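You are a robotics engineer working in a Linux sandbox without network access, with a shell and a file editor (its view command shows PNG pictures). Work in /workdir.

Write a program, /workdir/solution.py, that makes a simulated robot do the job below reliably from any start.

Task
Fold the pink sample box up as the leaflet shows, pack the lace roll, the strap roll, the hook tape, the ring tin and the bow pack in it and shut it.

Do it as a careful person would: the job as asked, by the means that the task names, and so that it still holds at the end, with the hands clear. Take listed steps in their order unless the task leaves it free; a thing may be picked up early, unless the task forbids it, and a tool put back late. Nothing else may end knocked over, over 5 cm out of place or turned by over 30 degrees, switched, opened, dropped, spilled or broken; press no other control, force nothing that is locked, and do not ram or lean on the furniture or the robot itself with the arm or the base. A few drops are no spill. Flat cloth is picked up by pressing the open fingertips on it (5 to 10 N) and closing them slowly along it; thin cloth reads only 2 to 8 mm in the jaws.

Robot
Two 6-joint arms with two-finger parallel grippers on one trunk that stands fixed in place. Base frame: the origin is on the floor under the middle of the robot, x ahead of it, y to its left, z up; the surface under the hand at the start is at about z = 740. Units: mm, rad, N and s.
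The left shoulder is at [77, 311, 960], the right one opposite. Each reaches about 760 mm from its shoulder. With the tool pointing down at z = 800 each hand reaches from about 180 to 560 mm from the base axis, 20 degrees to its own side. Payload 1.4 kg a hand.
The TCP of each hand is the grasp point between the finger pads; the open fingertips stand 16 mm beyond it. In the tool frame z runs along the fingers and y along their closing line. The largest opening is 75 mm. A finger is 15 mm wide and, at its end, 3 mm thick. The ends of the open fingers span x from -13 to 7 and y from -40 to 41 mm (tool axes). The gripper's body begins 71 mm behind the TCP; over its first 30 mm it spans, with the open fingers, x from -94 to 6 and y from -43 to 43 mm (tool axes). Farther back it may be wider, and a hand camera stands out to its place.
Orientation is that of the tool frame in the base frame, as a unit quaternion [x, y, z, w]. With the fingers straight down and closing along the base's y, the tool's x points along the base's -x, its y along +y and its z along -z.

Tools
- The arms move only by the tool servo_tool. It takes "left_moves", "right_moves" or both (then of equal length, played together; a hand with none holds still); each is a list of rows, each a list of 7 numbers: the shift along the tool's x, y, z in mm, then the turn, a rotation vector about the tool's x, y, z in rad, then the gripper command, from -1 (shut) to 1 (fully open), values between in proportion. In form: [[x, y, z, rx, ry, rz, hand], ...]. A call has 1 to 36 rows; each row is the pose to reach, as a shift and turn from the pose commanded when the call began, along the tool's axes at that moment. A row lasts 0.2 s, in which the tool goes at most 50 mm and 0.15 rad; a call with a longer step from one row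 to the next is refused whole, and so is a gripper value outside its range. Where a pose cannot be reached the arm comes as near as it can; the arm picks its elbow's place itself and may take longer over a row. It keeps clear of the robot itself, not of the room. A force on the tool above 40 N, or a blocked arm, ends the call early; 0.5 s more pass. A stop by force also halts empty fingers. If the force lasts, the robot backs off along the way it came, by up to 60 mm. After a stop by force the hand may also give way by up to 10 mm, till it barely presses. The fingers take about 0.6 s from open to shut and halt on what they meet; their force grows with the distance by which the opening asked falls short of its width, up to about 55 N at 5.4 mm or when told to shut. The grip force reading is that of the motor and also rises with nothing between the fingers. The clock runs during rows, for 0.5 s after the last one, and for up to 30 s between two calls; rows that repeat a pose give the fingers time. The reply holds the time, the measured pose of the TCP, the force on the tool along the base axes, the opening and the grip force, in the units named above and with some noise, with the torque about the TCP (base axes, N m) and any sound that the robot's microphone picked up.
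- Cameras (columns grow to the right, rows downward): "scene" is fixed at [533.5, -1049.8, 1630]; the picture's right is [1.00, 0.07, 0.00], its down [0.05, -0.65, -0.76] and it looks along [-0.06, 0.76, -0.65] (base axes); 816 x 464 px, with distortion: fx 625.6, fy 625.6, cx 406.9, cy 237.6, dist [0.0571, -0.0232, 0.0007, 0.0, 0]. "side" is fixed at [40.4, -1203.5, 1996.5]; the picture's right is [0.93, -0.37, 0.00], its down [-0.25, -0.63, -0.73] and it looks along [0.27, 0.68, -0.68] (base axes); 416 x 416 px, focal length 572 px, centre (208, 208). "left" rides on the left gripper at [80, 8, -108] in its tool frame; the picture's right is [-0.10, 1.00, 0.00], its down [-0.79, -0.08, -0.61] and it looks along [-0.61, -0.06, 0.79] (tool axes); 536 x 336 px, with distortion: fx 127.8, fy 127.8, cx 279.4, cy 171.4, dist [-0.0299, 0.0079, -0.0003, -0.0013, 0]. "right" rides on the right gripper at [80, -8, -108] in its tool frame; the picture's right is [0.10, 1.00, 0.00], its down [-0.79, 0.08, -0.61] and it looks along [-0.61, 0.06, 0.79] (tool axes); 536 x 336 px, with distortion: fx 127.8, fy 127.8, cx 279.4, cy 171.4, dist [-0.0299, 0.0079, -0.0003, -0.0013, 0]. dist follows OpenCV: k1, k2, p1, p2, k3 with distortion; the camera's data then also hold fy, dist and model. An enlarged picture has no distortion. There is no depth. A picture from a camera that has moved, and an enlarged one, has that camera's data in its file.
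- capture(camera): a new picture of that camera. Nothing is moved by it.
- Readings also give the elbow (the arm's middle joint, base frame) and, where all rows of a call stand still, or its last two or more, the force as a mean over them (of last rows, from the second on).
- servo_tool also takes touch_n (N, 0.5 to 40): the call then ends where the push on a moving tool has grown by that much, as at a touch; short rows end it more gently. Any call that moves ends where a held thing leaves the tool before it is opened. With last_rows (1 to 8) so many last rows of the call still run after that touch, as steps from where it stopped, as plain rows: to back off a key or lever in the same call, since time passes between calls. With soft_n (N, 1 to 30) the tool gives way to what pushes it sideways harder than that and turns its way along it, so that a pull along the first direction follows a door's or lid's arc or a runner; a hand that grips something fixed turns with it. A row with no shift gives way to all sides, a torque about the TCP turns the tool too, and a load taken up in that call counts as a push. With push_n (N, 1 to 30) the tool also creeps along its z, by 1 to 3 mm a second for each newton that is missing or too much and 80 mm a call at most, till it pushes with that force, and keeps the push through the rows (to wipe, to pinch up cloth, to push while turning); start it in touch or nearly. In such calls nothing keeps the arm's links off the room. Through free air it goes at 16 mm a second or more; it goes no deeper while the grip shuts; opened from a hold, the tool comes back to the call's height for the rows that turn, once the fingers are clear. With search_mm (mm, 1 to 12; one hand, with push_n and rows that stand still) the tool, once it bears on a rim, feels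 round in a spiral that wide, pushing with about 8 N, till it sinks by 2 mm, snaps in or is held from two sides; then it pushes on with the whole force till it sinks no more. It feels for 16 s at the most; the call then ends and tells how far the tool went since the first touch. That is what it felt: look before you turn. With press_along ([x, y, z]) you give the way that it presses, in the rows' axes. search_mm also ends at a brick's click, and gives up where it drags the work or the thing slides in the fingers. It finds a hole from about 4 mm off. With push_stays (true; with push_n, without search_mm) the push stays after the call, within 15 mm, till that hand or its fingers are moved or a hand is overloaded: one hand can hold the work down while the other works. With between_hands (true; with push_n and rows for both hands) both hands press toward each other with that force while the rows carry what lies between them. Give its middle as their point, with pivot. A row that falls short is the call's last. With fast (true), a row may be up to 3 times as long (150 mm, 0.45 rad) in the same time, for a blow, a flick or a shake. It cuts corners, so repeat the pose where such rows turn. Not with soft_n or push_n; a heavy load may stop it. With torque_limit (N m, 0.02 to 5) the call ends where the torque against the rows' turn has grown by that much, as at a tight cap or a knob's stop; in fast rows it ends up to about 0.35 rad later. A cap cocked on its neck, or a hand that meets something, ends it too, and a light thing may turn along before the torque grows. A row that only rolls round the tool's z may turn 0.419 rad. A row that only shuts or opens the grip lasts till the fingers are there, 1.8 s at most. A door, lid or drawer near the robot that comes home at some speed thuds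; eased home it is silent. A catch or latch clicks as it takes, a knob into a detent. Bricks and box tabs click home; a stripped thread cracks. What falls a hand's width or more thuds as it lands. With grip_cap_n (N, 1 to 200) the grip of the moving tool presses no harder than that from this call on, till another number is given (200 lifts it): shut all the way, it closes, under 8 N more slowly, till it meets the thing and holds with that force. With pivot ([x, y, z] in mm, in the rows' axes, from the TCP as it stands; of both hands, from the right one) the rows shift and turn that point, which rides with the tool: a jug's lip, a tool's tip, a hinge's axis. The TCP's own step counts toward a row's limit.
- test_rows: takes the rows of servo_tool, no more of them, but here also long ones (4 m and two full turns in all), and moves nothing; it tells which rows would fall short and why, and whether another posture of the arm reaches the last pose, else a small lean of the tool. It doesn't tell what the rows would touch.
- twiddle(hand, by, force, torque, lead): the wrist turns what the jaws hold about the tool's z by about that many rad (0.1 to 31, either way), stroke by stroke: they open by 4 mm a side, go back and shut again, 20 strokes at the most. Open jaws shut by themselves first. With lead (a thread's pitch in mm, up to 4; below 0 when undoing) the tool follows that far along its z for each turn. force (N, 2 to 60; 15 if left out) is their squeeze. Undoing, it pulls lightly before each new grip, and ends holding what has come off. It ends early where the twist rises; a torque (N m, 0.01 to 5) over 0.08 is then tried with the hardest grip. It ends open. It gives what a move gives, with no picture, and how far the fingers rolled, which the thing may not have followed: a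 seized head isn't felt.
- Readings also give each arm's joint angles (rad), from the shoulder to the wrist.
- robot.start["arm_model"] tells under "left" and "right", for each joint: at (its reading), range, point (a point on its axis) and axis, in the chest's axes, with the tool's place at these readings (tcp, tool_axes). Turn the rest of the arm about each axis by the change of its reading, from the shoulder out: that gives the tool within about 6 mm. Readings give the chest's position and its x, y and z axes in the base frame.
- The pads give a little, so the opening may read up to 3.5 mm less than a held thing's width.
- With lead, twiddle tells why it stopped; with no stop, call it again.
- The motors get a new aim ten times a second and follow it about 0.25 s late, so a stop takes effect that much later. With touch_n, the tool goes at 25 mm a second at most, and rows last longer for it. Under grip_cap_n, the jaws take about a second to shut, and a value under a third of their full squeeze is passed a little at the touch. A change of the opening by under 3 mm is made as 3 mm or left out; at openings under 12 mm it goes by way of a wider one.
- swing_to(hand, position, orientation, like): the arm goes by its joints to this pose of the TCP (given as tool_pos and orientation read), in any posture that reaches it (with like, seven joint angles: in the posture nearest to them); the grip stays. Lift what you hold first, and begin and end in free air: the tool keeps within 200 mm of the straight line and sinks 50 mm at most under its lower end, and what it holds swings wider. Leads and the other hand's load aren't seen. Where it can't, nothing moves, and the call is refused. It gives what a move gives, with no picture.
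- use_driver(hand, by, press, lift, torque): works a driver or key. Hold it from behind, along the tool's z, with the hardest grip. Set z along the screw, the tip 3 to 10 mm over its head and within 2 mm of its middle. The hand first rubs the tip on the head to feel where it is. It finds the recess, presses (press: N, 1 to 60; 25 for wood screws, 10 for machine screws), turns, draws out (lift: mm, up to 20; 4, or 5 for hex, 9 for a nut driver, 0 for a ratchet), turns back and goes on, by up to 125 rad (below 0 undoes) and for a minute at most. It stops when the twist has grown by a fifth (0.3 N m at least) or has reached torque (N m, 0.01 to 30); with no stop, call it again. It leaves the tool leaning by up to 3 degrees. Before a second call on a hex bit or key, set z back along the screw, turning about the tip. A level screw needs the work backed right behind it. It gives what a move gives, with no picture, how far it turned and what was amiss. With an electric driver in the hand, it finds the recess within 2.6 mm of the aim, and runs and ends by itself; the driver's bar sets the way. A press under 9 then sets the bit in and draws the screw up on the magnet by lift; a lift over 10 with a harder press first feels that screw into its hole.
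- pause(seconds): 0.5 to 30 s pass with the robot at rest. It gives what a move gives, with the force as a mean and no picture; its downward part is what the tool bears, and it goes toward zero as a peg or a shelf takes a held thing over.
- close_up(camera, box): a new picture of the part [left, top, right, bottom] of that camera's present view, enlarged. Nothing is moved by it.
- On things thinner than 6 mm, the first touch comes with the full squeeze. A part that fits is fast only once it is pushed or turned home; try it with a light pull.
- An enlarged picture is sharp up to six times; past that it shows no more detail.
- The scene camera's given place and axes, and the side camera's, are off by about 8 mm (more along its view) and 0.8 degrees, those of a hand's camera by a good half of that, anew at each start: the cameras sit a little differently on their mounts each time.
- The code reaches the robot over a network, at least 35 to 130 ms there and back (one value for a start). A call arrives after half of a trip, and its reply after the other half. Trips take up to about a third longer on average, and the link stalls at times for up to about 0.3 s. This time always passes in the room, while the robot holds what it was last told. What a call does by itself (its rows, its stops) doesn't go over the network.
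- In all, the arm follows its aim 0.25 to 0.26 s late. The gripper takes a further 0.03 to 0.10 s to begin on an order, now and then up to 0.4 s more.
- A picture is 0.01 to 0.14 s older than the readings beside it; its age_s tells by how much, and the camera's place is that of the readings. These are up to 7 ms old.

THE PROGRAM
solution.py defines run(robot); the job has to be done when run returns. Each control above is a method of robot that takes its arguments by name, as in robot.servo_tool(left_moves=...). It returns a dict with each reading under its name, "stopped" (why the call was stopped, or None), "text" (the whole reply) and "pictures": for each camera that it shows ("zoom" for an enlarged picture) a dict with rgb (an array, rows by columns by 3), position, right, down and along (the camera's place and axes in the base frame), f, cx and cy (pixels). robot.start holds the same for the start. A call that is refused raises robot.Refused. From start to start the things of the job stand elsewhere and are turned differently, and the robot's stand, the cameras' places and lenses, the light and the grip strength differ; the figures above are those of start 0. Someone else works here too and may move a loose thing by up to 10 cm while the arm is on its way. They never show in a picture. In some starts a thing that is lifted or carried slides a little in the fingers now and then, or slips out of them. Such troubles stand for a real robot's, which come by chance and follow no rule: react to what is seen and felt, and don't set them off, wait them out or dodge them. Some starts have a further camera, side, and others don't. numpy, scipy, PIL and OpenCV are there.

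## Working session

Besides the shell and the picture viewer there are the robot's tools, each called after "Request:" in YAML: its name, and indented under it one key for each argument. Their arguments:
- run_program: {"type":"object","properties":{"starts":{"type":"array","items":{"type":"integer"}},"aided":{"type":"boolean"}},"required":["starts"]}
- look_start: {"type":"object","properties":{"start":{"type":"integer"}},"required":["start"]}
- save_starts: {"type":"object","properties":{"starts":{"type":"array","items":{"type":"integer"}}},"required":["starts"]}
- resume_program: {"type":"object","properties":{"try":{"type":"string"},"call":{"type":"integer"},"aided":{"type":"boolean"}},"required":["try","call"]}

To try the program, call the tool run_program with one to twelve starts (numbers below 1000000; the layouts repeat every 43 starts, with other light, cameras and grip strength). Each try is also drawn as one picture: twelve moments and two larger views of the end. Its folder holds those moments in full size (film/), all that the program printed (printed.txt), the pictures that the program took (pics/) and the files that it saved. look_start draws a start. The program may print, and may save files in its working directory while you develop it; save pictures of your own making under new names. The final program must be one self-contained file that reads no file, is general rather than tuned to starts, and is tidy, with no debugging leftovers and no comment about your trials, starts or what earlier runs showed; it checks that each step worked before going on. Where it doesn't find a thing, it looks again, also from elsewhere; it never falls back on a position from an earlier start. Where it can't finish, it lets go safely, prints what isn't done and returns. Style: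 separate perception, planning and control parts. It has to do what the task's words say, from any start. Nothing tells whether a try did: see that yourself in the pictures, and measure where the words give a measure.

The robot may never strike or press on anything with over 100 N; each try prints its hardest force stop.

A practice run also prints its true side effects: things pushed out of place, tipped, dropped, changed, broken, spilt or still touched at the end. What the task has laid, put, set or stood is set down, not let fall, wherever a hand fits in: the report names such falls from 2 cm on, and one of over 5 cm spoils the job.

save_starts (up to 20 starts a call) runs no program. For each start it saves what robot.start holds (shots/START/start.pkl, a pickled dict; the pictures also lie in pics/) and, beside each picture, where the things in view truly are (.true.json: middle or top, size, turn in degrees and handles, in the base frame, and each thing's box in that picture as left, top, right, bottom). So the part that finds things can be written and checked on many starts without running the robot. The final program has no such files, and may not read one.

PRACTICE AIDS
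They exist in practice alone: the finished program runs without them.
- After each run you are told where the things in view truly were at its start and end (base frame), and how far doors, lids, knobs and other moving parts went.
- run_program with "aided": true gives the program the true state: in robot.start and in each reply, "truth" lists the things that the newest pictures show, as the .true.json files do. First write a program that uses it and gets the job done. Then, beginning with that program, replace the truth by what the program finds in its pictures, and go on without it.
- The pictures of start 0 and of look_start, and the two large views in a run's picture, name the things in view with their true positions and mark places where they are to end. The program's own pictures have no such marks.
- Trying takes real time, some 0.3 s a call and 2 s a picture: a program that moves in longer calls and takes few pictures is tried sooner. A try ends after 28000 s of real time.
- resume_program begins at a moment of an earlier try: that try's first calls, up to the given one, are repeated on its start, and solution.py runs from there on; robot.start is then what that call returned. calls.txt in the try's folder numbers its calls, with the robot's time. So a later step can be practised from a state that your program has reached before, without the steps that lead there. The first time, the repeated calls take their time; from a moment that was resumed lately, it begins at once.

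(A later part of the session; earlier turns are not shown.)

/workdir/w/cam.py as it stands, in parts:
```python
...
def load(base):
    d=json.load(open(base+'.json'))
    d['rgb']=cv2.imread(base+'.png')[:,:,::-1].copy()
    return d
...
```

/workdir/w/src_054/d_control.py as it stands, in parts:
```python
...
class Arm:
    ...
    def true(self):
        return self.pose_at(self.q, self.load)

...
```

```bash
cd /workdir; cat src/e_plan.py
```

```text
# ---------------------------------------------------------------------------
# Planning: hand poses for each fold, and the choice among them
# ---------------------------------------------------------------------------

MAX_LEAD = 135          # how far a command may lie beyond the tool before the arm counts as blocked
FINGERS = len(finger_balls(0))


def trunk_gap(balls):
    """Distance of a hand from the trunk and the plate that carries the shoulders."""
    hand = balls[:-LINK_BALLS]
    return np.min(np.linalg.norm(np.maximum(np.abs(hand[:, :3] - [30, 0, 620]) - [120, 420, 305], 0), axis=1) - hand[:, 3])


def mutual_gap(first, second):
    apart = np.linalg.norm(first[:, None, :3] - second[None, :, :3], axis=2)
    return np.min(apart - first[:, None, 3] - second[None, :, 3])


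def shortfall(value, enough, least):
    """0 from `enough` up, 1 at `least`, and steeply more below that."""
    lack = max(0.0, (enough - value) / (enough - least))
    return lack ** 2 + (10 * lack if lack > 1 else 0)


def arms_flaw(first, second):
    return 2 * shortfall(mutual_gap(first, second), 50, 12)


class Stage:
    """An aim, the box as it is at that moment, and the panels that the fingers may touch."""

    def __init__(self, aim, carton, touching=(), width=None):
        self.aim, self.carton, self.touching = aim, carton, touching
        self.width = aim.width if width is None else width


class Planner:
    UNFIT = 10

    def __init__(self, room):
        self.room = room

    @staticmethod
    def envelopes(arm, aim):
        """The arm's guard envelope where it will be, and where it will be commanded to be."""
        return [arm_balls(arm.kin, q, GUARD_BALLS) for q in arm.order(aim)[:1 if aim.force is None else 2]]

    def envelope(self, arm, aim):
        return np.vstack(self.envelopes(arm, aim))

    def flaws(self, arm, stage, other=None, spare=None):
        aim = stage.aim
        margin = arm.joints(aim.tool)[1]
        if margin < 0:
            return {"reach": self.UNFIT * (2 - margin)}
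        flaws = {"reach": shortfall(margin, 0.3, 0.02)}
        if aim.force is not None:
            rest, ordered, _ = arm.order(aim)
            lead = np.linalg.norm(arm.kin.forward(ordered)[:3, 3] - arm.kin.forward(rest)[:3, 3])
            flaws["lead"] = 1.5 * shortfall(-lead, -70, -MAX_LEAD) + shortfall(arm.kin.margin(ordered), 0.1, 0.01)
        balls = arm_balls(arm.kin, arm.kin.solve(aim.tool)[0], np.vstack([finger_balls(stage.width), HAND_BALLS]))
        fingers, body = balls[:FINGERS], balls[FINGERS:]
        flaws["card"] = max(shortfall(stage.carton.gap(body), 20, 2),
                            shortfall(stage.carton.gap(fingers, stage.touching), 8, 1))
        flaws["table"] = shortfall(np.min(body[:, 2] - body[:, 3]) - self.room.height, 25, 6)
        flaws["room"] = shortfall(self.room.gap(balls, spare), 18, 3)
        envelopes = self.envelopes(arm, aim)
        flaws["trunk"] = shortfall(min(map(trunk_gap, envelopes)), 45, 15)
        if other is not None:
            flaws["arms"] = arms_flaw(np.vstack(envelopes), other)
        return flaws

    def cost(self, arm, stages, other=None, limit=np.inf, spare=None, ignore=()):
        worst = {}
        for stage in stages:
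            for name, value in self.flaws(arm, stage, other, spare).items():
                if name not in ignore:
                    worst[name] = max(worst.get(name, 0), value)
            if sum(worst.values()) > limit:
                break
        self.worst = worst
        return sum(worst.values())

    def best(self, moves, carton, other=None, spare=None):
        """The cheapest of some moves (each has an arm, stages and a cost of its own), and its cost."""
        choice, least = None, np.inf
        for move in sorted(moves, key=lambda m: m.dislike):
            if move.dislike < least:
                cost = move.dislike + self.cost(move.arm, move.stages(carton), other, least - move.dislike, spare)
                if cost < least:
                    choice, least = move, cost
        return choice, least

    def raised(self, arm, tool, height):
        """Joints within reach that have the fingertips about this high over the table, or higher."""
        lift = max(0, self.room.height + height - apply(tool, TIP)[2])
        return np.clip(arm.joints(shifted(tool, Z * lift))[0], arm.kin.range[:, 0] + 0.03, arm.kin.range[:, 1] - 0.03)

    def route(self, arm, start, goal, carton, other, clear=70):
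        """Joint waypoints from over one pose to over another, clear of the box, the room and the other arm."""
        best, least = None, np.inf
        for height, style in itertools.product((clear + 15, clear + 60, 200, 270), range(4)):
            first, last = self.raised(arm, start, height), self.raised(arm, goal, height)
            drawn_in = [[np.r_[q[0], -0.1, 1.3, 1.2, np.pi / 2, q[5]] for q in (first, last)]]
            middle = ([[], [np.r_[first[:5], last[5]]], [np.r_[last[:5], first[5]]]] + drawn_in)[style]
            way = [first] + middle + [last]
            cost = height / 500 + 0.15 * style
            samples = [a + t * (b - a) for a, b in zip(way, way[1:]) for t in np.linspace(0, 1, 3 + int(5 * np.abs(b - a).max()))]
            if cost < least:
                cost += self.cost(arm, [Stage(Aim(arm.pose_at(q)), carton, width=75) for q in samples], other, least - cost,
                                  ignore=("reach",))
                low = min(apply(arm.pose_at(q), TIP)[2] for q in samples) - self.room.height
                cost += shortfall(low, clear, clear - 25)
            if cost < least:
                best, least = way, cost
        return best, least


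def crease_of(carton, name, along=0.0):
    """A point of a panel's crease, the way out from it while flat, and the way the panel then turns."""
    panel = PANELS[name]
    T = carton.frames()[panel.parent]
    middle = panel.crease + panel.axis * (panel.edge @ panel.axis + along)
    return apply(T, middle), T[:3, :3] @ panel.out, T[:3, 2]


class Straddle:
    """One hand across a crease: one finger stands on the parent panel, the other lifts the edge."""

    def __init__(self, arm, name, side, lean, along, press):
        self.arm, self.name, self.side, self.lean, self.along = arm, name, side, lean, along
        self.effort = 1.3 if name == "lid flap" else 1.08 if "wing" in name else 1      # short, wide panels are stiffer
        self.press = press * self.effort
        self.panels = (name, "inner wall") if name == "wall top" else (name,)
        self.depth = sum(PANELS[panel].depth for panel in self.panels)
        self.dislike = abs(lean) / 60 + (lean / 24) ** 2 + abs(along) / 300 + (22 - press) / 8

    def rest(self, carton):
        return sum(carton.folds[panel] for panel in self.panels)

    def axes(self, out, tilt):
        return frame(out * sind(tilt) - Z * cosd(tilt), y=(out * cosd(tilt) + Z * sind(tilt)) * self.side) \
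            @ rot(self.lean * DEG * Y)

    def stand(self, carton, tilt, inset, height, width, press=0, ask=None):
        """The inner fingertip `inset` inside the crease and `height` over the card."""
        crease, out, _ = crease_of(carton, self.name, self.along)
        axes = self.axes(out, tilt)
        tip = np.array([5 * np.clip(-10 * axes[2, 0], -1, 1), -self.side * width / 2, 16])
        return aim_tip(axes, crease - out * inset + Z * (CARD / 2 + height), ask, -Z * press if press else None, tip)

    def clasp(self, carton, angle, radius, press=0, ask=None):
        """The fingers flat on both faces of the panel, their tips `radius` from the crease."""
        crease, out, _ = crease_of(carton, self.name, self.along)
        point = crease + radius * (out * cosd(angle) + Z * sind(angle))
        return aim_tip(self.axes(out, angle - 90), point, ask, -Z * press if press else None)

    def inset(self, rest):
        return min(68 - self.depth * cosd(rest), 0.7 * self.depth)

    def span(self, rest, tilt):
        """The opening at which the edge stays where it met the outer finger."""
        inset = self.inset(rest)
        rise = min(0.85, (max(0, self.depth * sind(rest) - 2) + inset * sind(tilt)) / self.depth)
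        return self.depth * np.sqrt(1 - rise ** 2) + inset * cosd(tilt)

    def stages(self, carton):
        touch = self.panels + (PANELS[self.name].parent,)
        rest = self.rest(carton)
        return [Stage(self.stand(carton, -2, self.inset(rest), 0, 75, self.press), carton, touch, 75),
                Stage(self.stand(carton, 32, self.inset(rest), 0, 45, self.press), carton, touch, 45),
                Stage(self.clasp(carton, 137, 14, 5), carton, touch, 10)][:4 - len(self.panels)]

    @classmethod
    def options(cls, arms, name):
        reach = 25 if "wing" in name or name == "wall top" else 56
        return [cls(arm, name, side, lean, along * reach, press)
                for arm in arms for side in (1, -1) for lean in range(-30, 31, 6)
                for along in (-1, -0.5, 0, 0.5, 1) for press in (22, 19.5)]


class Overfold(Straddle):
    """The same grip from farther inside: the outer fingertip passes over the crease and presses the panel down."""

    INSET, TILT = 48, 32

    def opening(self, angle):
        beyond = (angle - 90 - self.TILT) * DEG
        return self.INSET * (cosd(self.TILT) - sind(self.TILT) * np.tan(beyond)) + CARD / 2 / np.cos(beyond)

    def stages(self, carton):
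        touch = self.panels + (PANELS[self.name].parent,)
        return [Stage(self.stand(carton, tilt, self.INSET, 0, width, self.press), carton, touch, width)
                for tilt, width in ((10, 75), (self.TILT, 28))]


class Draw:
    """A standing wall held between the fingers, from where the box is to another place."""

    def __init__(self, grip, place):
        self.arm, self.grip, self.place, self.dislike = grip.arm, grip, place, grip.dislike

    def stages(self, carton):
        name = self.grip.name
        return [Stage(self.grip.clasp(c, carton.folds[name], 18), c, (name,), 30)
                for c in (carton, Carton(self.place, carton.folds))]


class Hold:
    """Fingertips pressed on a panel that lies on the table: both if the hand stands level, else shut."""

    def __init__(self, arm, spot, turn, lean, press, tilt=0):
        self.arm, self.spot, self.turn, self.lean, self.tilt, self.press = arm, spot, turn, lean, tilt, press
        self.width = 0 if tilt else 60
        self.dislike = np.hypot(lean, tilt) / 60 + 0.2 * bool(tilt)

    def aim(self, carton, height=0, press=0):
        axes = carton.place[:3, :3] @ frame(-Z, x=heading(self.turn * DEG)) @ rot([self.tilt * DEG, self.lean * DEG, 0])
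        tip = np.array([5 * np.clip(-10 * axes[2, 0], -1, 1), -3 * np.sign(axes[2, 1]) * bool(self.tilt), 16])
        return aim_tip(axes, apply(carton.place, [*self.spot, CARD + height]), self.width, -Z * press if press else None, tip)

    def stages(self, carton):
        flat = [name for name in ("front wall", "wall top", "inner wall", "back wall", "lid") if abs(carton.folds[name]) < 10]
        return [Stage(self.aim(carton, 0, self.press), carton, ["base"] + flat)]

    @staticmethod
    def options(arm, spots, press, tilts=(0,)):
        return [Hold(arm, spot, turn, lean, press, tilt) for spot in spots for turn in range(0, 360, 30)
                for lean in (-24, -12, 0, 12, 24) for tilt in tilts]


class RollOver:
    """The leading fingertip lifts the front strip by its edge, stands the wall up and rolls the rest in."""

    # inset from the crease, height, tilt, opening, push inward, push down, wall's fold, fold of the two top creases
    LIFT = [(-108, 4, -25, 0, 0, 0, 0, 25), (-95, 3, -25, 0, 0, 0, 0, 25), (-81, 3, -25, 0, 3, 0, 0, 28),
            (-76, 13, -25, 0, 4, -1.5, 4, 36), (-68, 24, -25, 0, 4, -2, 10, 40), (-48, 46, -25, 0, 4.5, -1.5, 30, 45),
            (-33, 57, -25, 0, 4.5, 0, 45, 45), (-18, 63, -25, 0, 4.5, 1, 60, 45), (0, 65, -25, 0, 5, 2.5, 75, 45),
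            (18, 62, -24, 0, 5, 4, 90, 52)]
    ROLL = [(24, 58, -20, 44, 1.5, 7, 90, 66), (25, 47, -18, 44, 1, 10, 90, 95), (23, 41, -12, 28, 0, 10, 90, 112),
            (21, 27, -5, 25, 0, 9, 90, 140), (20, 12, 0, 23, 0, 5, 90, 160), (20, 8, 0, 23, 0, 3, 90, 160)]

    def __init__(self, arm, side, lean, along):
        self.arm, self.grip = arm, Straddle(arm, "front wall", side, lean, along, 22)
        self.dislike = self.grip.dislike + abs(along) / 100

    def aim(self, carton, step, ask=None):
        inset, height, tilt, width, inward, down = step[:6]
        aim = self.grip.stand(carton, tilt, inset, height - CARD, width, ask=width if ask is None else ask)
        aim.force = inward * carton.place[:3, 1] - down * Z
        return aim

    def stages(self, carton, steps=None):
        touch = ("front wall", "wall top", "inner wall", "left front ear", "right front ear")
        return [Stage(self.aim(carton, step), carton.folded({"front wall": step[6], "wall top": step[7] / 2, "inner wall": step[7] / 2}), touch)
                for step in steps or self.LIFT[2::3] + self.LIFT[-1:]]

    @staticmethod
    def options(arm):
        return [RollOver(arm, side, lean, along) for side in (1, -1) for lean in range(-24, 25, 8) for along in (-20, 0, 20)]


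class Roll:
    """An ear taken from above between the fingers and turned about its crease."""

    def __init__(self, arm, name, side, lean, first):
        self.arm, self.name, self.side, self.lean, self.first = arm, name, side, lean, first
        self.last = 154 if "back" in name else 143
        self.dislike = abs(lean) / 50 + (first % 30) / 40

    def aim(self, carton, angle, height=0, ask=None):
        panel = PANELS[self.name]
        T = carton.folded({self.name: angle, panel.parent: 88 if angle > 30 else 94}).frames()[self.name]
        up = X * np.sign(panel.edge[0])
        axes = frame(-up, x=panel.out * self.side) @ rot(self.lean * DEG * Y)
        point = panel.crease + up * 125 + panel.out * (34 + 6 * self.side)
        return aim_tip(T[:3, :3] @ axes, apply(T, point) + Z * height, ask)

    def stages(self, carton):
        touch = (self.name, PANELS[self.name].parent)
        return [Stage(self.aim(carton, a), carton.folded({self.name: a}), touch, 20) for a in (self.first, self.last, 70)]

    @staticmethod
    def options(arm, name, rest):
        firsts = (0, 10, 20) if rest < 30 else (rest,)
        return [Roll(arm, name, side, lean, first) for side in (1, -1) for lean in range(-24, 25, 8) for first in firsts]


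class WingLift:
    """A standing wing lightly between the fingers, in which it may swivel, carried up along the lid's arc."""

    TOP = 56

    def __init__(self, arm, name, side, lean, follow):
        self.arm, self.follow = arm, follow
        self.grip = Straddle(arm, name, side, lean, 20 * PANELS[name].axis[1], 22)
        self.dislike = abs(lean) / 60 + (1 - follow) / 2

    @staticmethod
    def raised(carton, angle):
        return carton.folded({"back wall": 0.75 * angle, "lid": 0.25 * angle})

    def aim(self, carton, angle, ask=None):
        flat = self.raised(carton, 0)
        clasp = self.grip.clasp(flat, carton.folds[self.grip.name], 15)
        T = self.raised(carton, angle).frames()["lid"]
        tool = T @ inverse(flat.frames()["lid"]) @ clasp.tool
        swivel = about(carton.place[:3, 0], apply(tool, [0, 0, 6]), -(1 - self.follow) * angle * DEG)
        return Aim(swivel @ tool, ask, T[:3, 2] * min(1.5, angle / 25))

    def stages(self, carton):
        return [Stage(self.aim(carton, a), self.raised(carton, a), (self.grip.name,), 20) for a in (0, self.TOP / 2, self.TOP)]

    @staticmethod
    def options(arm):
        return [WingLift(arm, name, side, lean, follow) for name in ("right lid wing", "left lid wing") for side in (1, -1)
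                for lean in (-20, -10, 0, 10, 20) for follow in (0.2, 0.5, 0.8)]


class LidPush:
    """Shut fingers under the lid's front corner, then on its outer face ever nearer to the hinge."""

    # back wall's fold, lid's fold, the tip's distance from the hinge (0: under the corner), tilt, push, extra push down
    RAISE = [(10, 2, 0, -30, 0.3, 0), (23, 6, 0, -30, 0.8, 0), (35, 8, 0, -30, 1, 0), (48, 11, 131, -30, 1.3, 0),
             (65, 12, 122, -30, 1.5, 0.3), (80, 12, 92, -30, 2, 1), (90, 13, 62, -30, 3, 1.5), (90, 22, 48, -28, 4, 1.5)]
    SHUT = [(90, 40, 48, -30, 3.5, 1), (90, 54, 49, -32, 3, 0)]

    def __init__(self, arm, side, lean, along, steps):
        self.arm, self.grip, self.steps = arm, Straddle(arm, "back wall", side, lean, along, 22), steps
        self.width = 36 if steps[-1] in self.SHUT else 0
        self.dislike = abs(lean) / 60 + abs(along) / 100

    @staticmethod
    def state(carton, step):
        return carton.folded({"back wall": step[0], "lid": step[1]})

    def aim(self, carton, step):
        distance, tilt, push, down = step[2:]
        T, out = self.state(carton, step).frames()["lid"], carton.place[:3, 1]
        lid = PANELS["lid"]
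        point = apply(T, [self.grip.along, lid.crease[1] + (distance or lid.depth), 0])
        if not distance:
            point = point + 22 * (out * sind(tilt) - Z * cosd(tilt))
        axes = self.grip.axes(out, tilt)
        return aim_tip(axes, point, self.width, push * T[:3, 2] - down * Z, [0, -(self.width / 2 + 3) * self.grip.side, 16])

    def stance(self, carton, lid, press, brace=0):
        """Both fingertips on the lid: the rear one, near the hinge, holds the box; the front one sets the lid's angle."""
        T = self.state(carton, (90, lid)).frames()["lid"]
        point = apply(T, [self.grip.along, PANELS["lid"].crease[1] + 9, 0])
        force = -press * Z - brace * carton.place[:3, 1]
        return aim_tip(self.grip.axes(carton.place[:3, 1], lid - 90), point, 36, force, [0, 19.5 * self.grip.side, 16])

    def from_rest(self, carton):
        """The steps from where the lid rests now."""
        wall, lid = carton.folds["back wall"], carton.folds["lid"]
        first = (wall, lid, 0 if wall + lid < 60 else 131, -30, 0, 0)
        return [first] + [step for step in self.steps if step[0] + step[1] > wall + lid + 8]

    def stages(self, carton):
        steps = self.from_rest(carton)
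        return [Stage(self.aim(carton, step), self.state(carton, step), ("lid", "lid flap", "back wall")) for step in steps[::-2] + steps[:1]]

    @staticmethod
    def options(arm, steps):
        return [LidPush(arm, side, lean, along, steps) for side in (1, -1) for lean in range(-24, 25, 8) for along in (-25, 0, 25)]


class Tuck:
    """Shut fingers that first bear on the front wall's top, then push the flap in behind it."""

    BRACE = (3, 48, -22, 0, 3, 13)      # as a step of RollOver
    TILT, RADIUS = -38, 25

    def __init__(self, arm, side, lean, along):
        self.arm, self.roll = arm, RollOver(arm, side, lean, along)
        self.dislike = self.roll.dislike

    def aim(self, carton, height=0, press=0):
        inset, top, tilt, width, inward, down = self.BRACE
        return self.roll.aim(carton, (inset, top + height, tilt, width, inward * bool(press), down * bool(press)))

    def push(self, carton, lid, flap, force=0, away=0):
        T, panel, grip = carton.folded({"back wall": 90, "lid": lid, "lid flap": flap}).frames()["lid flap"], PANELS["lid flap"], self.roll.grip
        point = apply(T, [-grip.along, panel.crease[1] + self.RADIUS, -away])
        return aim_tip(grip.axes(-carton.place[:3, 1], self.TILT), point, 0, force * carton.place[:3, 1], [0, -3 * grip.side, 16])

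    def stages(self, carton):
        touch = ("front wall", "wall top", "inner wall", "lid flap", "left front ear", "right front ear")
        return [Stage(aim, carton, touch) for aim in (self.aim(carton, 0, 1), self.push(carton, 77, 102, 5))]

    press = 13

    @staticmethod
    def options(arm):
        return [Tuck(arm, side, lean, along) for side in (1, -1) for lean in range(-24, 25, 8) for along in (-30, 0, 30)]
```

```bash
cd /workdir; cat src/f_job.py; cat src/t_truth.py; cat w/x1.py
```

```text
# ---------------------------------------------------------------------------
# The job
# ---------------------------------------------------------------------------

class Job:
    def __init__(self, rig, eyes):
        self.rig, self.eyes, self.room = rig, eyes, eyes.room
        self.planner = Planner(self.room)

    @property
    def carton(self):
        return self.eyes.carton

    def choose(self, moves, what, other=None, spare=None):
        move, cost = self.planner.best(moves, self.carton, other, spare)
        self.planner.cost(move.arm, move.stages(self.carton), other, spare=spare)
        print("plan", what, move.arm.side, {k: v for k, v in vars(move).items() if k in ("side", "lean", "along", "spot", "turn", "tilt", "first")},
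              {k: round(float(v), 1) for k, v in self.planner.worst.items() if v > 0.1})
        if cost > Planner.UNFIT:
            raise Trouble("no clear posture for the " + what)
        return move

    # -- moving about --

    def rise(self, arm, height=85):
        self.rig.move({arm: [Aim(arm.pose_at(self.planner.raised(arm, arm.aim.tool, height)))]}, step=30)

    def travel(self, arm, aim):
        """Up, across and down to an aim."""
        rig, other = self.rig, self.rig.other(arm)
        way, cost = self.planner.route(arm, arm.aim.tool, aim.tool, self.carton, self.planner.envelope(other, other.aim))
        if cost > 3: print("route", round(cost, 1), self.planner.worst)
        done = rig.move({arm: [Aim(arm.pose_at(way[0]))]}, step=30) if np.abs(way[0] - arm.q).max() > 0.03 else True
        done = done and rig.move({arm: [Aim(arm.pose_at(q), aim.width) for q in way[1:]]}, step=38, swing=True)
        if not (done and rig.move({arm: [aim]}, step=25, hold=1)):
            raise Trouble("the %s arm did not get through" % arm.side)

    def park(self, arm):
        home = pose(frame(-Z, x=[-0.5, -0.8 * arm.sign, 0]), [230, 560 * arm.sign, 930])
        if np.linalg.norm(arm.aim.tool[:3, 3] - home[:3, 3]) > 30:
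            arm.bias[:] = 0
            self.travel(arm, Aim(home))

    # -- folding with one hand --

    def stroke(self, grip, tilt, squeeze, dip=3):
        """Pinch the panel's edge and tilt the hand about the standing finger. True if the jaws then lie flat on it."""
        rig, arm, carton, press = self.rig, grip.arm, self.carton, grip.press
        rest = grip.rest(carton)
        inset = grip.inset(rest)
        rig.move({arm: [grip.stand(carton, -dip, inset, 6 + dip, 75, ask=75)]}, step=15, hold=1)
        rig.settle(arm)
        rig.move({arm: [grip.stand(carton, -dip, inset, 0, 75), grip.stand(carton, -dip, inset, 0, 75, press)]}, step=10, hold=1)
        rig.move({arm: [grip.stand(carton, -dip, inset, 0, grip.span(rest, 0), press, ask=0)]}, hold=4, grip_cap_n=squeeze * grip.effort)
        slack = arm.width - grip.span(rest, 0)
        print('slack', round(slack, 1), end=' ')
        if slack < -12:
            tilt = 0
        else:
            rig.move({arm: [grip.stand(carton, t, inset, 0, grip.span(rest, t) + slack, press) for t in np.linspace(0, tilt, 8)]},
                     step=12, turn=0.08)
            self.eyes.look("tilt", arm)
        flush = inset * cosd(tilt) + 2
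        if tilt and rest > 14 and len(grip.panels) == 1:
            if arm.width < grip.span(rest, tilt) + slack - 4:
                rig.move({arm: [grip.stand(carton, tilt, inset, 0, flush, press)]}, step=8, hold=3)
            if 1.5 < arm.width < flush + 7:
                rig.move({arm: [grip.clasp(carton, 90 + tilt, 14, 5)]}, step=15, hold=3)
                if 1.2 < arm.width < 5:
                    return True
        rig.move({arm: [grip.stand(carton, tilt, inset, 0, 75, press, ask=75)] * 3}, step=8)
        rig.move({arm: [grip.stand(carton, tilt, inset, 0, 75), grip.stand(carton, tilt - 4, inset, 8, 75),
                        grip.stand(carton, 0, inset, 12, 75)]}, step=22, turn=0.1)
        return False

    def fold_up(self, name, dwell=10, last=139):
        rig = self.rig
        grip = self.choose(Straddle.options(rig.arms, name), name)
        arm = grip.arm
        self.park(rig.other(arm))
        self.travel(arm, grip.stand(self.carton, -3, grip.inset(self.carton.folds[name]), 30, 75, ask=75))
        for attempt in range(7):
            rest = self.carton.folds[name]
            if self.stroke(grip, 26 if rest < 8 else 32, 11 if rest < 24 else 12, dip=3 + 2 * min(attempt, 2) * (rest < 4)):
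                break
            self.eyes.look("free", arm)
        else:
            raise Trouble("the %s would not come up" % name)
        carton = self.eyes.look("flush", arm)
        rig.move({arm: [grip.clasp(carton, 125, 14, 5, ask=0), grip.clasp(carton, last, 14, 5)]}, step=12, turn=0.1, hold=2, grip_cap_n=30)
        self.eyes.look("over", arm)
        rig.wait(dwell)
        rig.move({arm: [grip.clasp(carton, a, 14, p) for a, p in ((120, 4), (100, 2), (88, 0))]}, step=12, turn=0.1)
        rig.move({arm: [grip.clasp(carton, 88, 14, ask=25), grip.clasp(carton, 88, 14), grip.clasp(carton, 88, 60)]}, step=20)
        self.eyes.look("done", arm)

    def overfold(self, name, wanted=88):
        """Press a standing panel so far over that it springs back to the wanted angle."""
        rig = self.rig
        grip = self.choose(Overfold.options(rig.arms, name), name)
        arm, inset, tilt = grip.arm, grip.INSET, grip.TILT
        self.park(rig.other(arm))
        self.travel(arm, grip.stand(self.carton, 10, inset, 45, 75, ask=75))
        peak = wanted / 0.66 + 18
        for attempt in range(4):
            carton = self.carton
            rig.move({arm: [grip.stand(carton, 10, inset, 6, 75, ask=75)]}, step=15, hold=1)
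            rig.settle(arm)
            rig.move({arm: [grip.stand(carton, 10, inset, 0, 75), grip.stand(carton, 10, inset, 0, 75, grip.press)]}, step=10, hold=1)
            widths = np.linspace(70, grip.opening(90 + tilt), 7)
            rig.move({arm: [grip.stand(carton, t, inset, 0, w, grip.press, ask=w) for t, w in zip(np.linspace(10, tilt, 7), widths)]},
                     step=8, turn=0.06, grip_cap_n=30)
            self.eyes.look("flush", arm)
            rig.move({arm: [grip.stand(carton, tilt, inset, 0, w, grip.press, ask=w - 2)
                            for w in np.linspace(widths[-1], grip.opening(peak), 4)[1:] for _ in range(2)]}, step=8, hold=4)
            self.eyes.look("over", arm)
            rig.wait(3)
            rig.move({arm: [grip.stand(carton, t, inset, 0, w, grip.press, ask=w) for t, w in zip(np.linspace(tilt, 15, 7), np.linspace(32, 75, 7))]},
                     step=8, turn=0.08)
            rig.move({arm: [grip.stand(carton, 12, inset, 0, 75), grip.stand(carton, 10, inset, 12, 75)]}, step=20)
            rest = self.eyes.look("free", arm).folds[name]
            if rest > wanted - 2:
                break
            peak += min(8, (wanted - rest) / 0.66)
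        self.rise(arm)

    def curl_strip(self):
        """Bend the front strip's edge up so far that a finger gets under it."""
        rig = self.rig
        grip = self.choose(Straddle.options(rig.arms, "wall top"), "front strip")
        arm = grip.arm
        self.park(rig.other(arm))
        self.travel(arm, grip.stand(self.carton, -3, grip.inset(grip.rest(self.carton)), 30, 75, ask=75))
        for attempt in range(4):
            self.stroke(grip, 28 if attempt == 0 else 32, 11)
            self.eyes.look("free", arm, "side", 130)
            if grip.rest(self.carton) > 20:
                return
        raise Trouble("the front strip would not come up")

    def slide(self, place):
        """Take a standing wall between the fingers and draw the box to this place."""
        rig = self.rig
        walls = [name for name in ("right side", "left side") if self.carton.folds[name] > 60]
        draw = self.choose([Draw(Straddle(arm, name, side, lean, along, 22), place) for arm in rig.arms for name in walls
                            for side in (1, -1) for lean in range(-30, 31, 10) for along in (-30, 0, 30)], "slide")
        arm, grip, carton = draw.arm, draw.grip, self.carton
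        angle = carton.folds[grip.name]
        self.park(rig.other(arm))
        self.travel(arm, grip.clasp(carton, angle, 60, ask=30))
        rig.settle(arm, 1.5)
        rig.move({arm: [grip.clasp(carton, angle, 18)]}, step=15, hold=1)
        rig.grip(arm, 0, hold=3, grip_cap_n=20)
        rig.move({arm: [grip.clasp(Carton(place, carton.folds), angle, 18)]}, step=10, turn=0.06, hold=1)
        rig.grip(arm, 25, hold=2)
        self.rise(arm)
        self.eyes.look("slid", arm)

    # -- folding with two hands --

    def hold_down(self, hold):
        arm = hold.arm
        self.travel(arm, hold.aim(self.carton, 8))
        self.rig.settle(arm, 2)
        self.rig.move({arm: [hold.aim(self.carton), hold.aim(self.carton, 0, hold.press)]}, step=10, hold=1)

    def let_up(self, hold):
        self.rig.move({hold.arm: [hold.aim(self.carton), hold.aim(self.carton, 15)]}, step=18)

    def nearer_arm(self, direction):
        """The arm on the side of the box to which this direction of the box points."""
        return self.rig.arms[int((self.carton.place[:3, :3] @ direction)[1] < 0)]

    def pair(self, moves, holds, what):
        """A move for one hand and a hold for the other that keep clear of each other."""
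        planner, carton = self.planner, self.carton
        holds = sorted(((h.dislike + planner.cost(h.arm, h.stages(carton)), i, h) for i, h in enumerate(holds)))
        moves = sorted(((m.dislike + planner.cost(m.arm, m.stages(carton), limit=Planner.UNFIT), i, m) for i, m in enumerate(moves)))
        holds = [(c, h, np.vstack([planner.envelope(h.arm, s.aim) for s in h.stages(carton)])) for c, _, h in holds if c < 4]
        best = (Planner.UNFIT, None, None)
        for cost, _, move in moves[:60]:
            if not holds or cost + holds[0][0] > best[0]:
                break
            swept = np.vstack([planner.envelope(move.arm, s.aim) for s in move.stages(carton)])
            for more, hold, balls in holds:
                if cost + more < best[0]:
                    total = cost + more + arms_flaw(swept, balls)
                    if total < best[0]:
                        best = total, move, hold
        if best[1] is None:
            raise Trouble("no clear postures for the " + what)
        for m in best[1:]:
            print("plan", what, round(best[0], 1), m.arm.side, {k: v for k, v in vars(getattr(m, 'grip', m)).items() if k in ("side", "lean", "along", "spot", "turn", "tilt", "first", "name")}, getattr(m, "follow", ""))
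        return best

    def fold_ear(self, name, dwell=3):
        rig = self.rig
        plans = []
        for arm in rig.arms:
            try:
                plans.append(self.pair(Roll.options(arm, name, self.carton.folds[name]), Hold.options(rig.other(arm), [(x, y) for x in (-40, 40) for y in (-150, -110, -40, 40, 160, 240) if y > -80 or self.carton.folds['front wall'] < 10], 12), name))
            except Trouble:
                pass
        _, roll, hold = min(plans, key=lambda plan: plan[0])
        arm = roll.arm
        self.park(arm)
        self.hold_down(hold)
        carton = self.eyes.look()
        self.travel(arm, roll.aim(carton, roll.first, 45, ask=40))
        rig.settle(arm, 1.5)
        rig.move({arm: [roll.aim(carton, roll.first)]}, step=15, hold=1)
        rig.grip(arm, 0, hold=3, grip_cap_n=20)
        self.eyes.look("grip", arm)
        rig.move({arm: [roll.aim(carton, angle) for angle in np.linspace(roll.first, roll.last, 8)]}, step=10, hold=2)
        self.eyes.look("in", arm)
        rig.wait(dwell)
        rig.move({arm: [roll.aim(carton, angle) for angle in (135, 115, 100, 90)]}, step=12)
        rig.grip(arm, 20, hold=2)
        self.rise(arm)
        self.let_up(hold)
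        self.rise(hold.arm)
        self.eyes.look("done", arm)

    def lock_front(self):
        rig = self.rig
        arm = self.nearer_arm(-Y)
        spots = [(x, y) for x in (-20, 0, 20) for y in (20, 35)]
        _, roll, hold = self.pair(RollOver.options(arm), Hold.options(rig.other(arm), spots, 20, (-25, 0, 25)), "front wall")
        self.park(arm)
        self.hold_down(hold)
        carton = self.eyes.look()
        self.travel(arm, shifted_aim(roll.aim(carton, roll.LIFT[0]), Z * 8))
        rig.settle(arm)
        for part in (roll.LIFT[:5], roll.LIFT[5:]):
            rig.move({arm: [roll.aim(carton, step) for step in part]}, step=8)
            self.eyes.look("lift", arm, "side", 130)
        rig.move({arm: [roll.aim(carton, roll.ROLL[0])]}, step=8)
        self.eyes.look("roll", arm, "side", 130)
        self.let_up(hold)
        self.park(hold.arm)
        self.eyes.look("roll", arm, half=130)
        for step in roll.ROLL[1:]:
            rig.move({arm: [roll.aim(carton, step)]}, step=8)
            self.eyes.look("roll", arm, half=130)
        clicks = rig.clicks
        for cap in (25, 40, 200):
            if arm.width > 14:
                rig.move({arm: [roll.aim(carton, (12, 10, 0, 15, 0, 1), ask=0)]}, step=8, hold=4, grip_cap_n=cap)
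                self.eyes.look("shut", arm, half=130)
        if arm.width > 14:
            raise Trouble("the inner wall would not go home")
        self.seat_tabs(roll, carton, clicks)

    def seat_tabs(self, roll, carton, clicks):
        """Stroke the double wall downward in a light grip until its tabs click, then press on its top."""
        rig, arm = self.rig, roll.arm
        for attempt in range(4):
            rig.move({arm: [roll.aim(carton, (8, 12, 0, 10, 0, 0), ask=28)] * 2 + [roll.aim(carton, (17, 32, 0, 28, 0, 0))]}, step=15, hold=1)
            rig.grip(arm, 0, hold=4, grip_cap_n=10 + 2 * attempt)
            rig.move({arm: [roll.aim(carton, (8, 12, 0, 10, 0, 22), ask=0)]}, step=8, hold=3)
            self.eyes.look("drag", arm, half=130)
            if rig.clicks >= clicks + 2:
                break
        rig.move({arm: [roll.aim(carton, (8, 8, 0, 10, 0, 0), ask=0), roll.aim(carton, (17, 8, 0, 28, 0, 0))]}, step=15, hold=1)
        self.press_top(roll, carton)

    def press_top(self, roll, carton):
        rig, arm = self.rig, roll.arm
        rig.move({arm: [roll.aim(carton, (17, 62, 0, 28, 0, 0))]}, step=20)
        carton = self.eyes.look("up", arm, half=130)
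        rig.move({arm: [roll.aim(carton, (3, 58, 0, 0, 0, 0))]}, step=15, hold=3, grip_cap_n=10)
        rig.settle(arm)
        rig.move({arm: [roll.aim(carton, (3, 48, 0, 0, 0, 0)), roll.aim(carton, (3, 48, 0, 0, 0, 22))]}, step=8, hold=3)
        self.eyes.look("press", arm, half=130)
        rig.move({arm: [roll.aim(carton, (3, 48, 0, 0, 0, 0)), roll.aim(carton, (3, 80, 0, 0, 0, 0))]}, step=20)
        self.eyes.look("done", arm, half=130)

    def crease_lid(self):
        """Lift the lid by its flap so far that it stays off the table."""
        rig, arm = self.rig, self.nearer_arm(Y)
        spots = [(x, y) for x in (-30, 0, 30) for y in (10, 40)]
        _, lift, hold = self.pair(WingLift.options(arm), Hold.options(rig.other(arm), spots, 12, (-20, 0, 20)), "lid")
        self.park(arm)
        self.hold_down(hold)
        carton = self.eyes.look()
        self.travel(arm, shifted_aim(lift.aim(carton, 0, 30), Z * 45))
        rig.settle(arm, 1.5)
        rig.move({arm: [lift.aim(carton, 0)]}, step=15, hold=1)
        rig.grip(arm, 0, hold=3, grip_cap_n=10)
        self.eyes.look("grip", arm)
        rig.move({arm: [lift.aim(carton, angle) for angle in np.linspace(0, lift.TOP, 7)]}, step=18, hold=5)
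        self.eyes.look("lifted", arm)
        rig.move({arm: [lift.aim(carton, angle) for angle in np.linspace(lift.TOP, 18, 5)]}, step=22)
        rig.grip(arm, 25, hold=2)
        rig.move({arm: [shifted_aim(arm.aim, -35 * arm.aim.tool[:3, 2])]}, step=20)
        self.let_up(hold)
        self.rise(hold.arm)
        self.eyes.look("done", arm)

    def stand_lid(self):
        """Push the back wall upright and let it sink back to where it rests."""
        rig, arm = self.rig, self.nearer_arm(Y)
        spots = [(x, y) for x in (-20, 0, 20) for y in (-20, 0)]
        _, push, hold = self.pair(LidPush.options(arm, LidPush.RAISE), Hold.options(rig.other(arm), spots, 16, (-25, 0, 25)), "back wall")
        self.park(arm)
        self.hold_down(hold)
        carton = self.eyes.look()
        steps = push.from_rest(carton)
        self.travel(arm, shifted_aim(push.aim(carton, steps[0]), carton.place[:3, 1] * 25))
        for step in steps:
            rig.move({arm: [push.aim(carton, step)]}, step=14)
            self.eyes.look("push", arm)
        rig.wait(10)
        rig.move({arm: [push.aim(carton, step) for step in push.RAISE[:2:-1]]}, step=20)
        rig.move({arm: [shifted_aim(arm.aim, carton.place[:3, 1] * 40)]}, step=20)
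        self.let_up(hold)
        self.rise(hold.arm)
        self.eyes.look("done", arm)

    def shut_lid(self):
        rig, arm = self.rig, self.nearer_arm(Y)
        other = rig.other(arm)
        _, push, tuck = self.pair(LidPush.options(arm, LidPush.RAISE + LidPush.SHUT), Tuck.options(other), "lid")
        self.park(arm)
        self.hold_down(tuck)
        carton = self.eyes.look()
        steps = push.from_rest(carton)
        self.travel(arm, shifted_aim(push.aim(carton, steps[0]), carton.place[:3, 1] * 25))
        rig.move({arm: [push.aim(carton, step) for step in steps]}, step=14)
        self.eyes.look("push", arm)
        rig.move({arm: [push.stance(carton, 58, 4, 2), push.stance(carton, 60, 11, 2)]}, step=6, hold=1)
        self.eyes.look("stance", arm)
        flap = carton.folds["lid flap"]
        rig.move({other: [tuck.aim(carton), shifted_aim(tuck.aim(carton), np.array([0, 0, 4]) - 30 * carton.place[:3, 1]), tuck.push(carton, 69, flap, 0, 15)]}, step=15, hold=1)
        rig.settle(other)
        self.eyes.look("stance", arm)
        rig.move({arm: [push.stance(carton, 69, 11, 1.5)]}, step=6, turn=0.05, hold=1)
        self.eyes.look("stance", arm)
        for lid, f, press in ((69, flap, 11), (69, 75, 12), (69, 90, 13), (69, 100, 14), (73, 100, 14), (78, 100, 14)):
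            force = 0.07 * (f - flap)
            rig.move({other: [tuck.push(carton, lid, f, force)], arm: [push.stance(carton, lid, press, 1.5 + 0.2 * force)]}, step=6, hold=1)
            self.eyes.look("tuck", other, "side")
        rig.move({other: [tuck.push(carton, 78, 90, 0), shifted_aim(tuck.push(carton, 76, 90), -25 * carton.place[:3, 1])], arm: [push.stance(carton, 81, 22)] * 2}, step=12)
        self.eyes.look("left", other, "side")
        rig.move({arm: [push.stance(carton, 96, 22)]}, step=8, hold=3)
        self.eyes.look("press", other, "side")
        for f in (8, 3, 0):
            rig.move({arm: [push.stance(carton, 91, f)]}, step=8, hold=3)
            self.eyes.look("ease", other, "side")
        rig.move({arm: [shifted_aim(arm.aim, 50 * Z)]}, step=15)
        self.eyes.look("off", other)
        self.park(arm)
        self.park(other)

# ---- practice scaffolding ----
np.set_printoptions(precision=2, suppress=True, linewidth=200)
ITEMS = {"lace roll": (27, 24), "strap roll": (26, 18), "hook tape": (24, 28), "ring tin": (23.5, 20), "bow pack": (36, 22)}


class Room:
    def __init__(self):
        self.height = 740.0
        self.items = {}
        self.foot = 665

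    def gap(self, balls, spare=None):
        least = np.min(self.foot + 0.3 * (balls[:, 2] - self.height) - balls[:, 0] - balls[:, 3]
                       + np.maximum(0, np.abs(balls[:, 1] - 50) - 200))
        for name, p in self.items.items():
            if name != spare:
                r, h = ITEMS[name]
                d = np.hypot(np.maximum(0, np.hypot(*(balls[:, :2] - p[:2]).T) - r), np.maximum(0, balls[:, 2] - self.height - h))
                least = min(least, np.min(d - balls[:, 3]))
        return least


def project(c, P):
    P = np.asarray(P, float); sh = P.shape[:-1]; P = P.reshape(-1, 3) - np.array(c['position'])
    z = P @ np.array(c['along']); x = P @ np.array(c['right']) / z; y = P @ np.array(c['down']) / z
    if c.get('dist') is not None:
        k1, k2, p1, p2, k3 = c['dist']; r2 = x * x + y * y; g = 1 + k1 * r2 + k2 * r2 ** 2 + k3 * r2 ** 3
        x, y = x * g + 2 * p1 * x * y + p2 * (r2 + 2 * x * x), y * g + p1 * (r2 + 2 * y * y) + 2 * p2 * x * y
    return np.stack([c['f'] * x + c['cx'], c.get('fy', c['f']) * y + c['cy']], -1).reshape(sh + (2,))


def short(k): return ''.join(w[0] for w in k.split()) if ' ' in k else k


class TruthRig(Rig):
    def __init__(self, robot):
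        self.truth = {}; self.n = 0
        super().__init__(robot)
        self.note('start', robot.start); self.n = 0
        L, R = self.arms
        R.offsets = np.radians([-0.61, 0.1, -0.69, -3.54, -2.57, -1.31]); R.mount = twist(np.r_[np.radians([-0.09, -1.06, 0.12]), 2.15, -5.32, -1.5]); R.flex = np.radians([0, 0.06, 0.14, 0.57, 1.36, 0])
        L.offsets = np.radians([-0.44, -0.2, -0.05, 1.4, 0.69, 0.19]); L.mount = twist(np.r_[np.radians([0.16, -0.74, -0.27]), 18.77, 0.48, -2.77]); L.flex = np.radians([0, 0.04, 0.17, 0.84, 1.01, 0])
        L.resync(); R.resync()

    def note(self, name, r):
        self.n += 1
        for t in r.get('truth', []): self.truth[t['name'].replace('pink sample box ', '')] = t
        if name in ('servo_tool', 'pause'):
            extra = [l for l in r['text'].split('\n') if not l.startswith(('left_', 'right_', 'time_s', 'chest', 'stops so', 'left joints', 'right joints'))]
            if extra: print('NOTE', self.n, extra)


class TruthEyes:
    def __init__(self, rig):
        self.rig = rig; self.room = Room(); self.cam = pickle.loads(CAM0); self.carton = None; self.refresh()

    def refresh(self):
        T = self.rig.truth
        if 'pink sample box' not in T: return
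        b = T['pink sample box']
        self.carton = Carton(pose(rot(Z * b['yaw'] * DEG), b['centre'][:2] + [740]), {k: t['now'] for k, t in T.items() if 'now' in t})
        self.room.items = {k: np.array(T[k]['centre']) for k in ITEMS if k in T}

    def zoom(self, P, half, cam='scene'):
        c = self.cam[cam]; u, v = project(c, P); h = half * c['f'] / np.linalg.norm(np.array(P) - c['position']); H, W = c['shape']
        self.rig.call('close_up', camera=cam, box=[int(v) for v in [max(0, u - h), max(0, v - h), min(W, u + h), min(H, v + h)]])

    def look(self, tag='', arm=None, cam='scene', half=190):
        P = apply(self.carton.place, [0, getattr(self, 'focus', 0), 30]) if self.carton else [430, 50, 760]
        self.zoom(P, half, cam)
        if arm is not None and getattr(self, 'hand', False): self.rig.call('close_up', camera=arm.side, box=[160, 70, 400, 280])
        self.refresh()
        if tag:
            b = self.rig.truth['pink sample box']; Bi = inverse(self.carton.place)
            s = '' if arm is None else '%s F%s w%.1f/%.0f' % (apply(Bi @ arm.true(), arm.aim.tip).round(), (Bi[:3, :3] @ arm.force).round(), arm.width, arm.squeeze)
            now = {short(k): round(v) for k, v in self.carton.folds.items()}; old = getattr(self, 'old', now)
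            print(self.rig.n, tag, s, ' '.join('%s=%d' % (k, v) for k, v in now.items() if v != old.get(k, 0)), '| box', *map(int, b['centre']), int(b['yaw']), b['tilt'] or '')
            self.old = now
        return self.carton

def run(robot):
    rig=TruthRig(robot); job=Job(rig,TruthEyes(rig)); job.eyes.look(); job.eyes.look(cam='side')
    for k,v in {'left front ear':90,'left side':89,'right side':89,'right front ear':90,'left back ear':90,'right back ear':88,'wall top':90,'front wall':90,'inner wall':90,'left lid wing':89,'right lid wing':89,'lid flap':80,'back wall':0,'lid':0}.items(): rig.truth.setdefault(k,{'now':v})
    job.eyes.refresh(); job.eyes.focus=100; c=job.eyes.look('start')
    arm=rig.arms[1]; g=Straddle(arm,'lid flap',-1,0,0,22)
    job.travel(arm,shifted_aim(g.clasp(c,81,16,ask=30),Z*50)); rig.settle(arm)
    rig.move({arm:[g.clasp(c,81,16)]},step=15,hold=1); rig.grip(arm,0,hold=3,grip_cap_n=20)
    rig.move({arm:[g.clasp(c,a,16) for a in (70,60,50,40,32)]},step=10,hold=3); job.eyes.look('back',arm)
    rig.move({arm:[g.clasp(c,52,16)]},step=10); rig.grip(arm,25,hold=2); rig.move({arm:[g.clasp(c,52,60)]},step=20); job.eyes.look('free',arm)
    job.crease_lid(); job.stand_lid()
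    for a in rig.arms: job.park(a)
    job.eyes.look('stood');job.eyes.hand=True; job.eyes.focus=20
    job.shut_lid()
    rig.wait(10); job.eyes.look('end',half=130); rig.wait(20); job.eyes.look('end',cam='side',half=130)
```

```bash
cd /workdir; ls shots/0 shots/0/pics 2>/dev/null; python3 - <<'P'
import pickle,json,glob
st=pickle.load(open('shots/0/start.pkl','rb'))
print([k for k in st])
print({k:(v if k!='rgb' else v.shape) for k,v in st['pictures']['left'].items()})
import os
for s in range(20):
    T={}
    for f in glob.glob(f'shots/{s}/**/*.true.json',recursive=True):
        d=json.load(open(f))
        if s==0 and 'scene' in f: print(type(d), (d if isinstance(d,list) else d)[:1] if isinstance(d,list) else list(d))
        for t in (d if isinstance(d,list) else d.get('things',[])): T[t['name']]=t
    l=T.get('box leaflet')
    print(s, None if l is None else {k:l[k] for k in l if k not in('name','box')}, [k for k in T if not k.startswith('pink')])
P
```

```text
shots/0:
pics
start.pkl

shots/0/pics:
000_left.json
000_left.png
000_left.true.json
000_right.json
000_right.png
000_right.true.json
000_scene.json
000_scene.png
000_scene.true.json
000_side.json
000_side.png
000_side.true.json
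['stopped', 'text', 'time_s', 'left_tool_pos', 'left_orientation', 'left_ft_force', 'left_ft_torque', 'left_width', 'left_finger_force', 'left_joint angles', 'left_elbow', 'right_tool_pos', 'right_orientation', 'right_ft_force', 'right_ft_torque', 'right_width', 'right_finger_force', 'right_joint angles', 'right_elbow', 'chest position', 'chest axes', 'pictures', 'arm_model']
{'position': array([ 257.5,  517.8, 1059.6]), 'right': array([0.0985, 0.995 , 0.0149]), 'down': array([ 0.7853, -0.0869,  0.6131]), 'along': array([ 0.6113, -0.0487, -0.7899]), 'f': 127.8, 'cx': 279.4, 'cy': 171.4, 'fy': 127.8, 'dist': array([-0.0299,  0.0079, -0.0003, -0.0013,  0.    ]), 'model': 'radial', 'age_s': 0.05, 'rgb': (336, 536, 3)}
<class 'dict'> ['time_s', 'things']
0 None ['lace roll', 'strap roll', 'hook tape', 'ring tin', 'bow pack']
1 None ['lace roll', 'strap roll', 'hook tape', 'ring tin', 'bow pack']
2 None ['lace roll', 'strap roll', 'hook tape', 'ring tin', 'bow pack']
3 None ['lace roll', 'strap roll', 'hook tape', 'ring tin', 'bow pack']
4 None ['lace roll', 'strap roll', 'hook tape', 'ring tin', 'bow pack', 'moulded cup']
5 None ['lace roll', 'strap roll', 'hook tape', 'ring tin', 'bow pack']
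6 None ['lace roll', 'strap roll', 'hook tape', 'ring tin', 'bow pack', 'moulded cup']
7 None ['lace roll', 'strap roll', 'hook tape', 'ring tin', 'bow pack']
8 None ['lace roll', 'strap roll', 'hook tape', 'ring tin', 'bow pack']
9 None ['lace roll', 'strap roll', 'hook tape', 'ring tin', 'bow pack']
10 None ['lace roll', 'strap roll', 'hook tape', 'ring tin', 'bow pack']
11 None ['lace roll', 'strap roll', 'hook tape', 'ring tin', 'bow pack']
12 None ['lace roll', 'strap roll', 'hook tape', 'ring tin', 'bow pack']
13 None ['lace roll', 'strap roll', 'hook tape', 'ring tin', 'bow pack']
14 None ['lace roll', 'strap roll', 'hook tape', 'ring tin', 'bow pack']
15 None ['lace roll', 'strap roll', 'hook tape', 'ring tin', 'bow pack']
16 None ['lace roll', 'strap roll', 'hook tape', 'ring tin', 'bow pack', 'moulded cup']
17 None ['lace roll', 'strap roll', 'hook tape', 'ring tin', 'bow pack']
18 None ['lace roll', 'strap roll', 'hook tape', 'ring tin', 'bow pack']
19 None ['lace roll', 'strap roll', 'hook tape', 'ring tin', 'bow pack']
```

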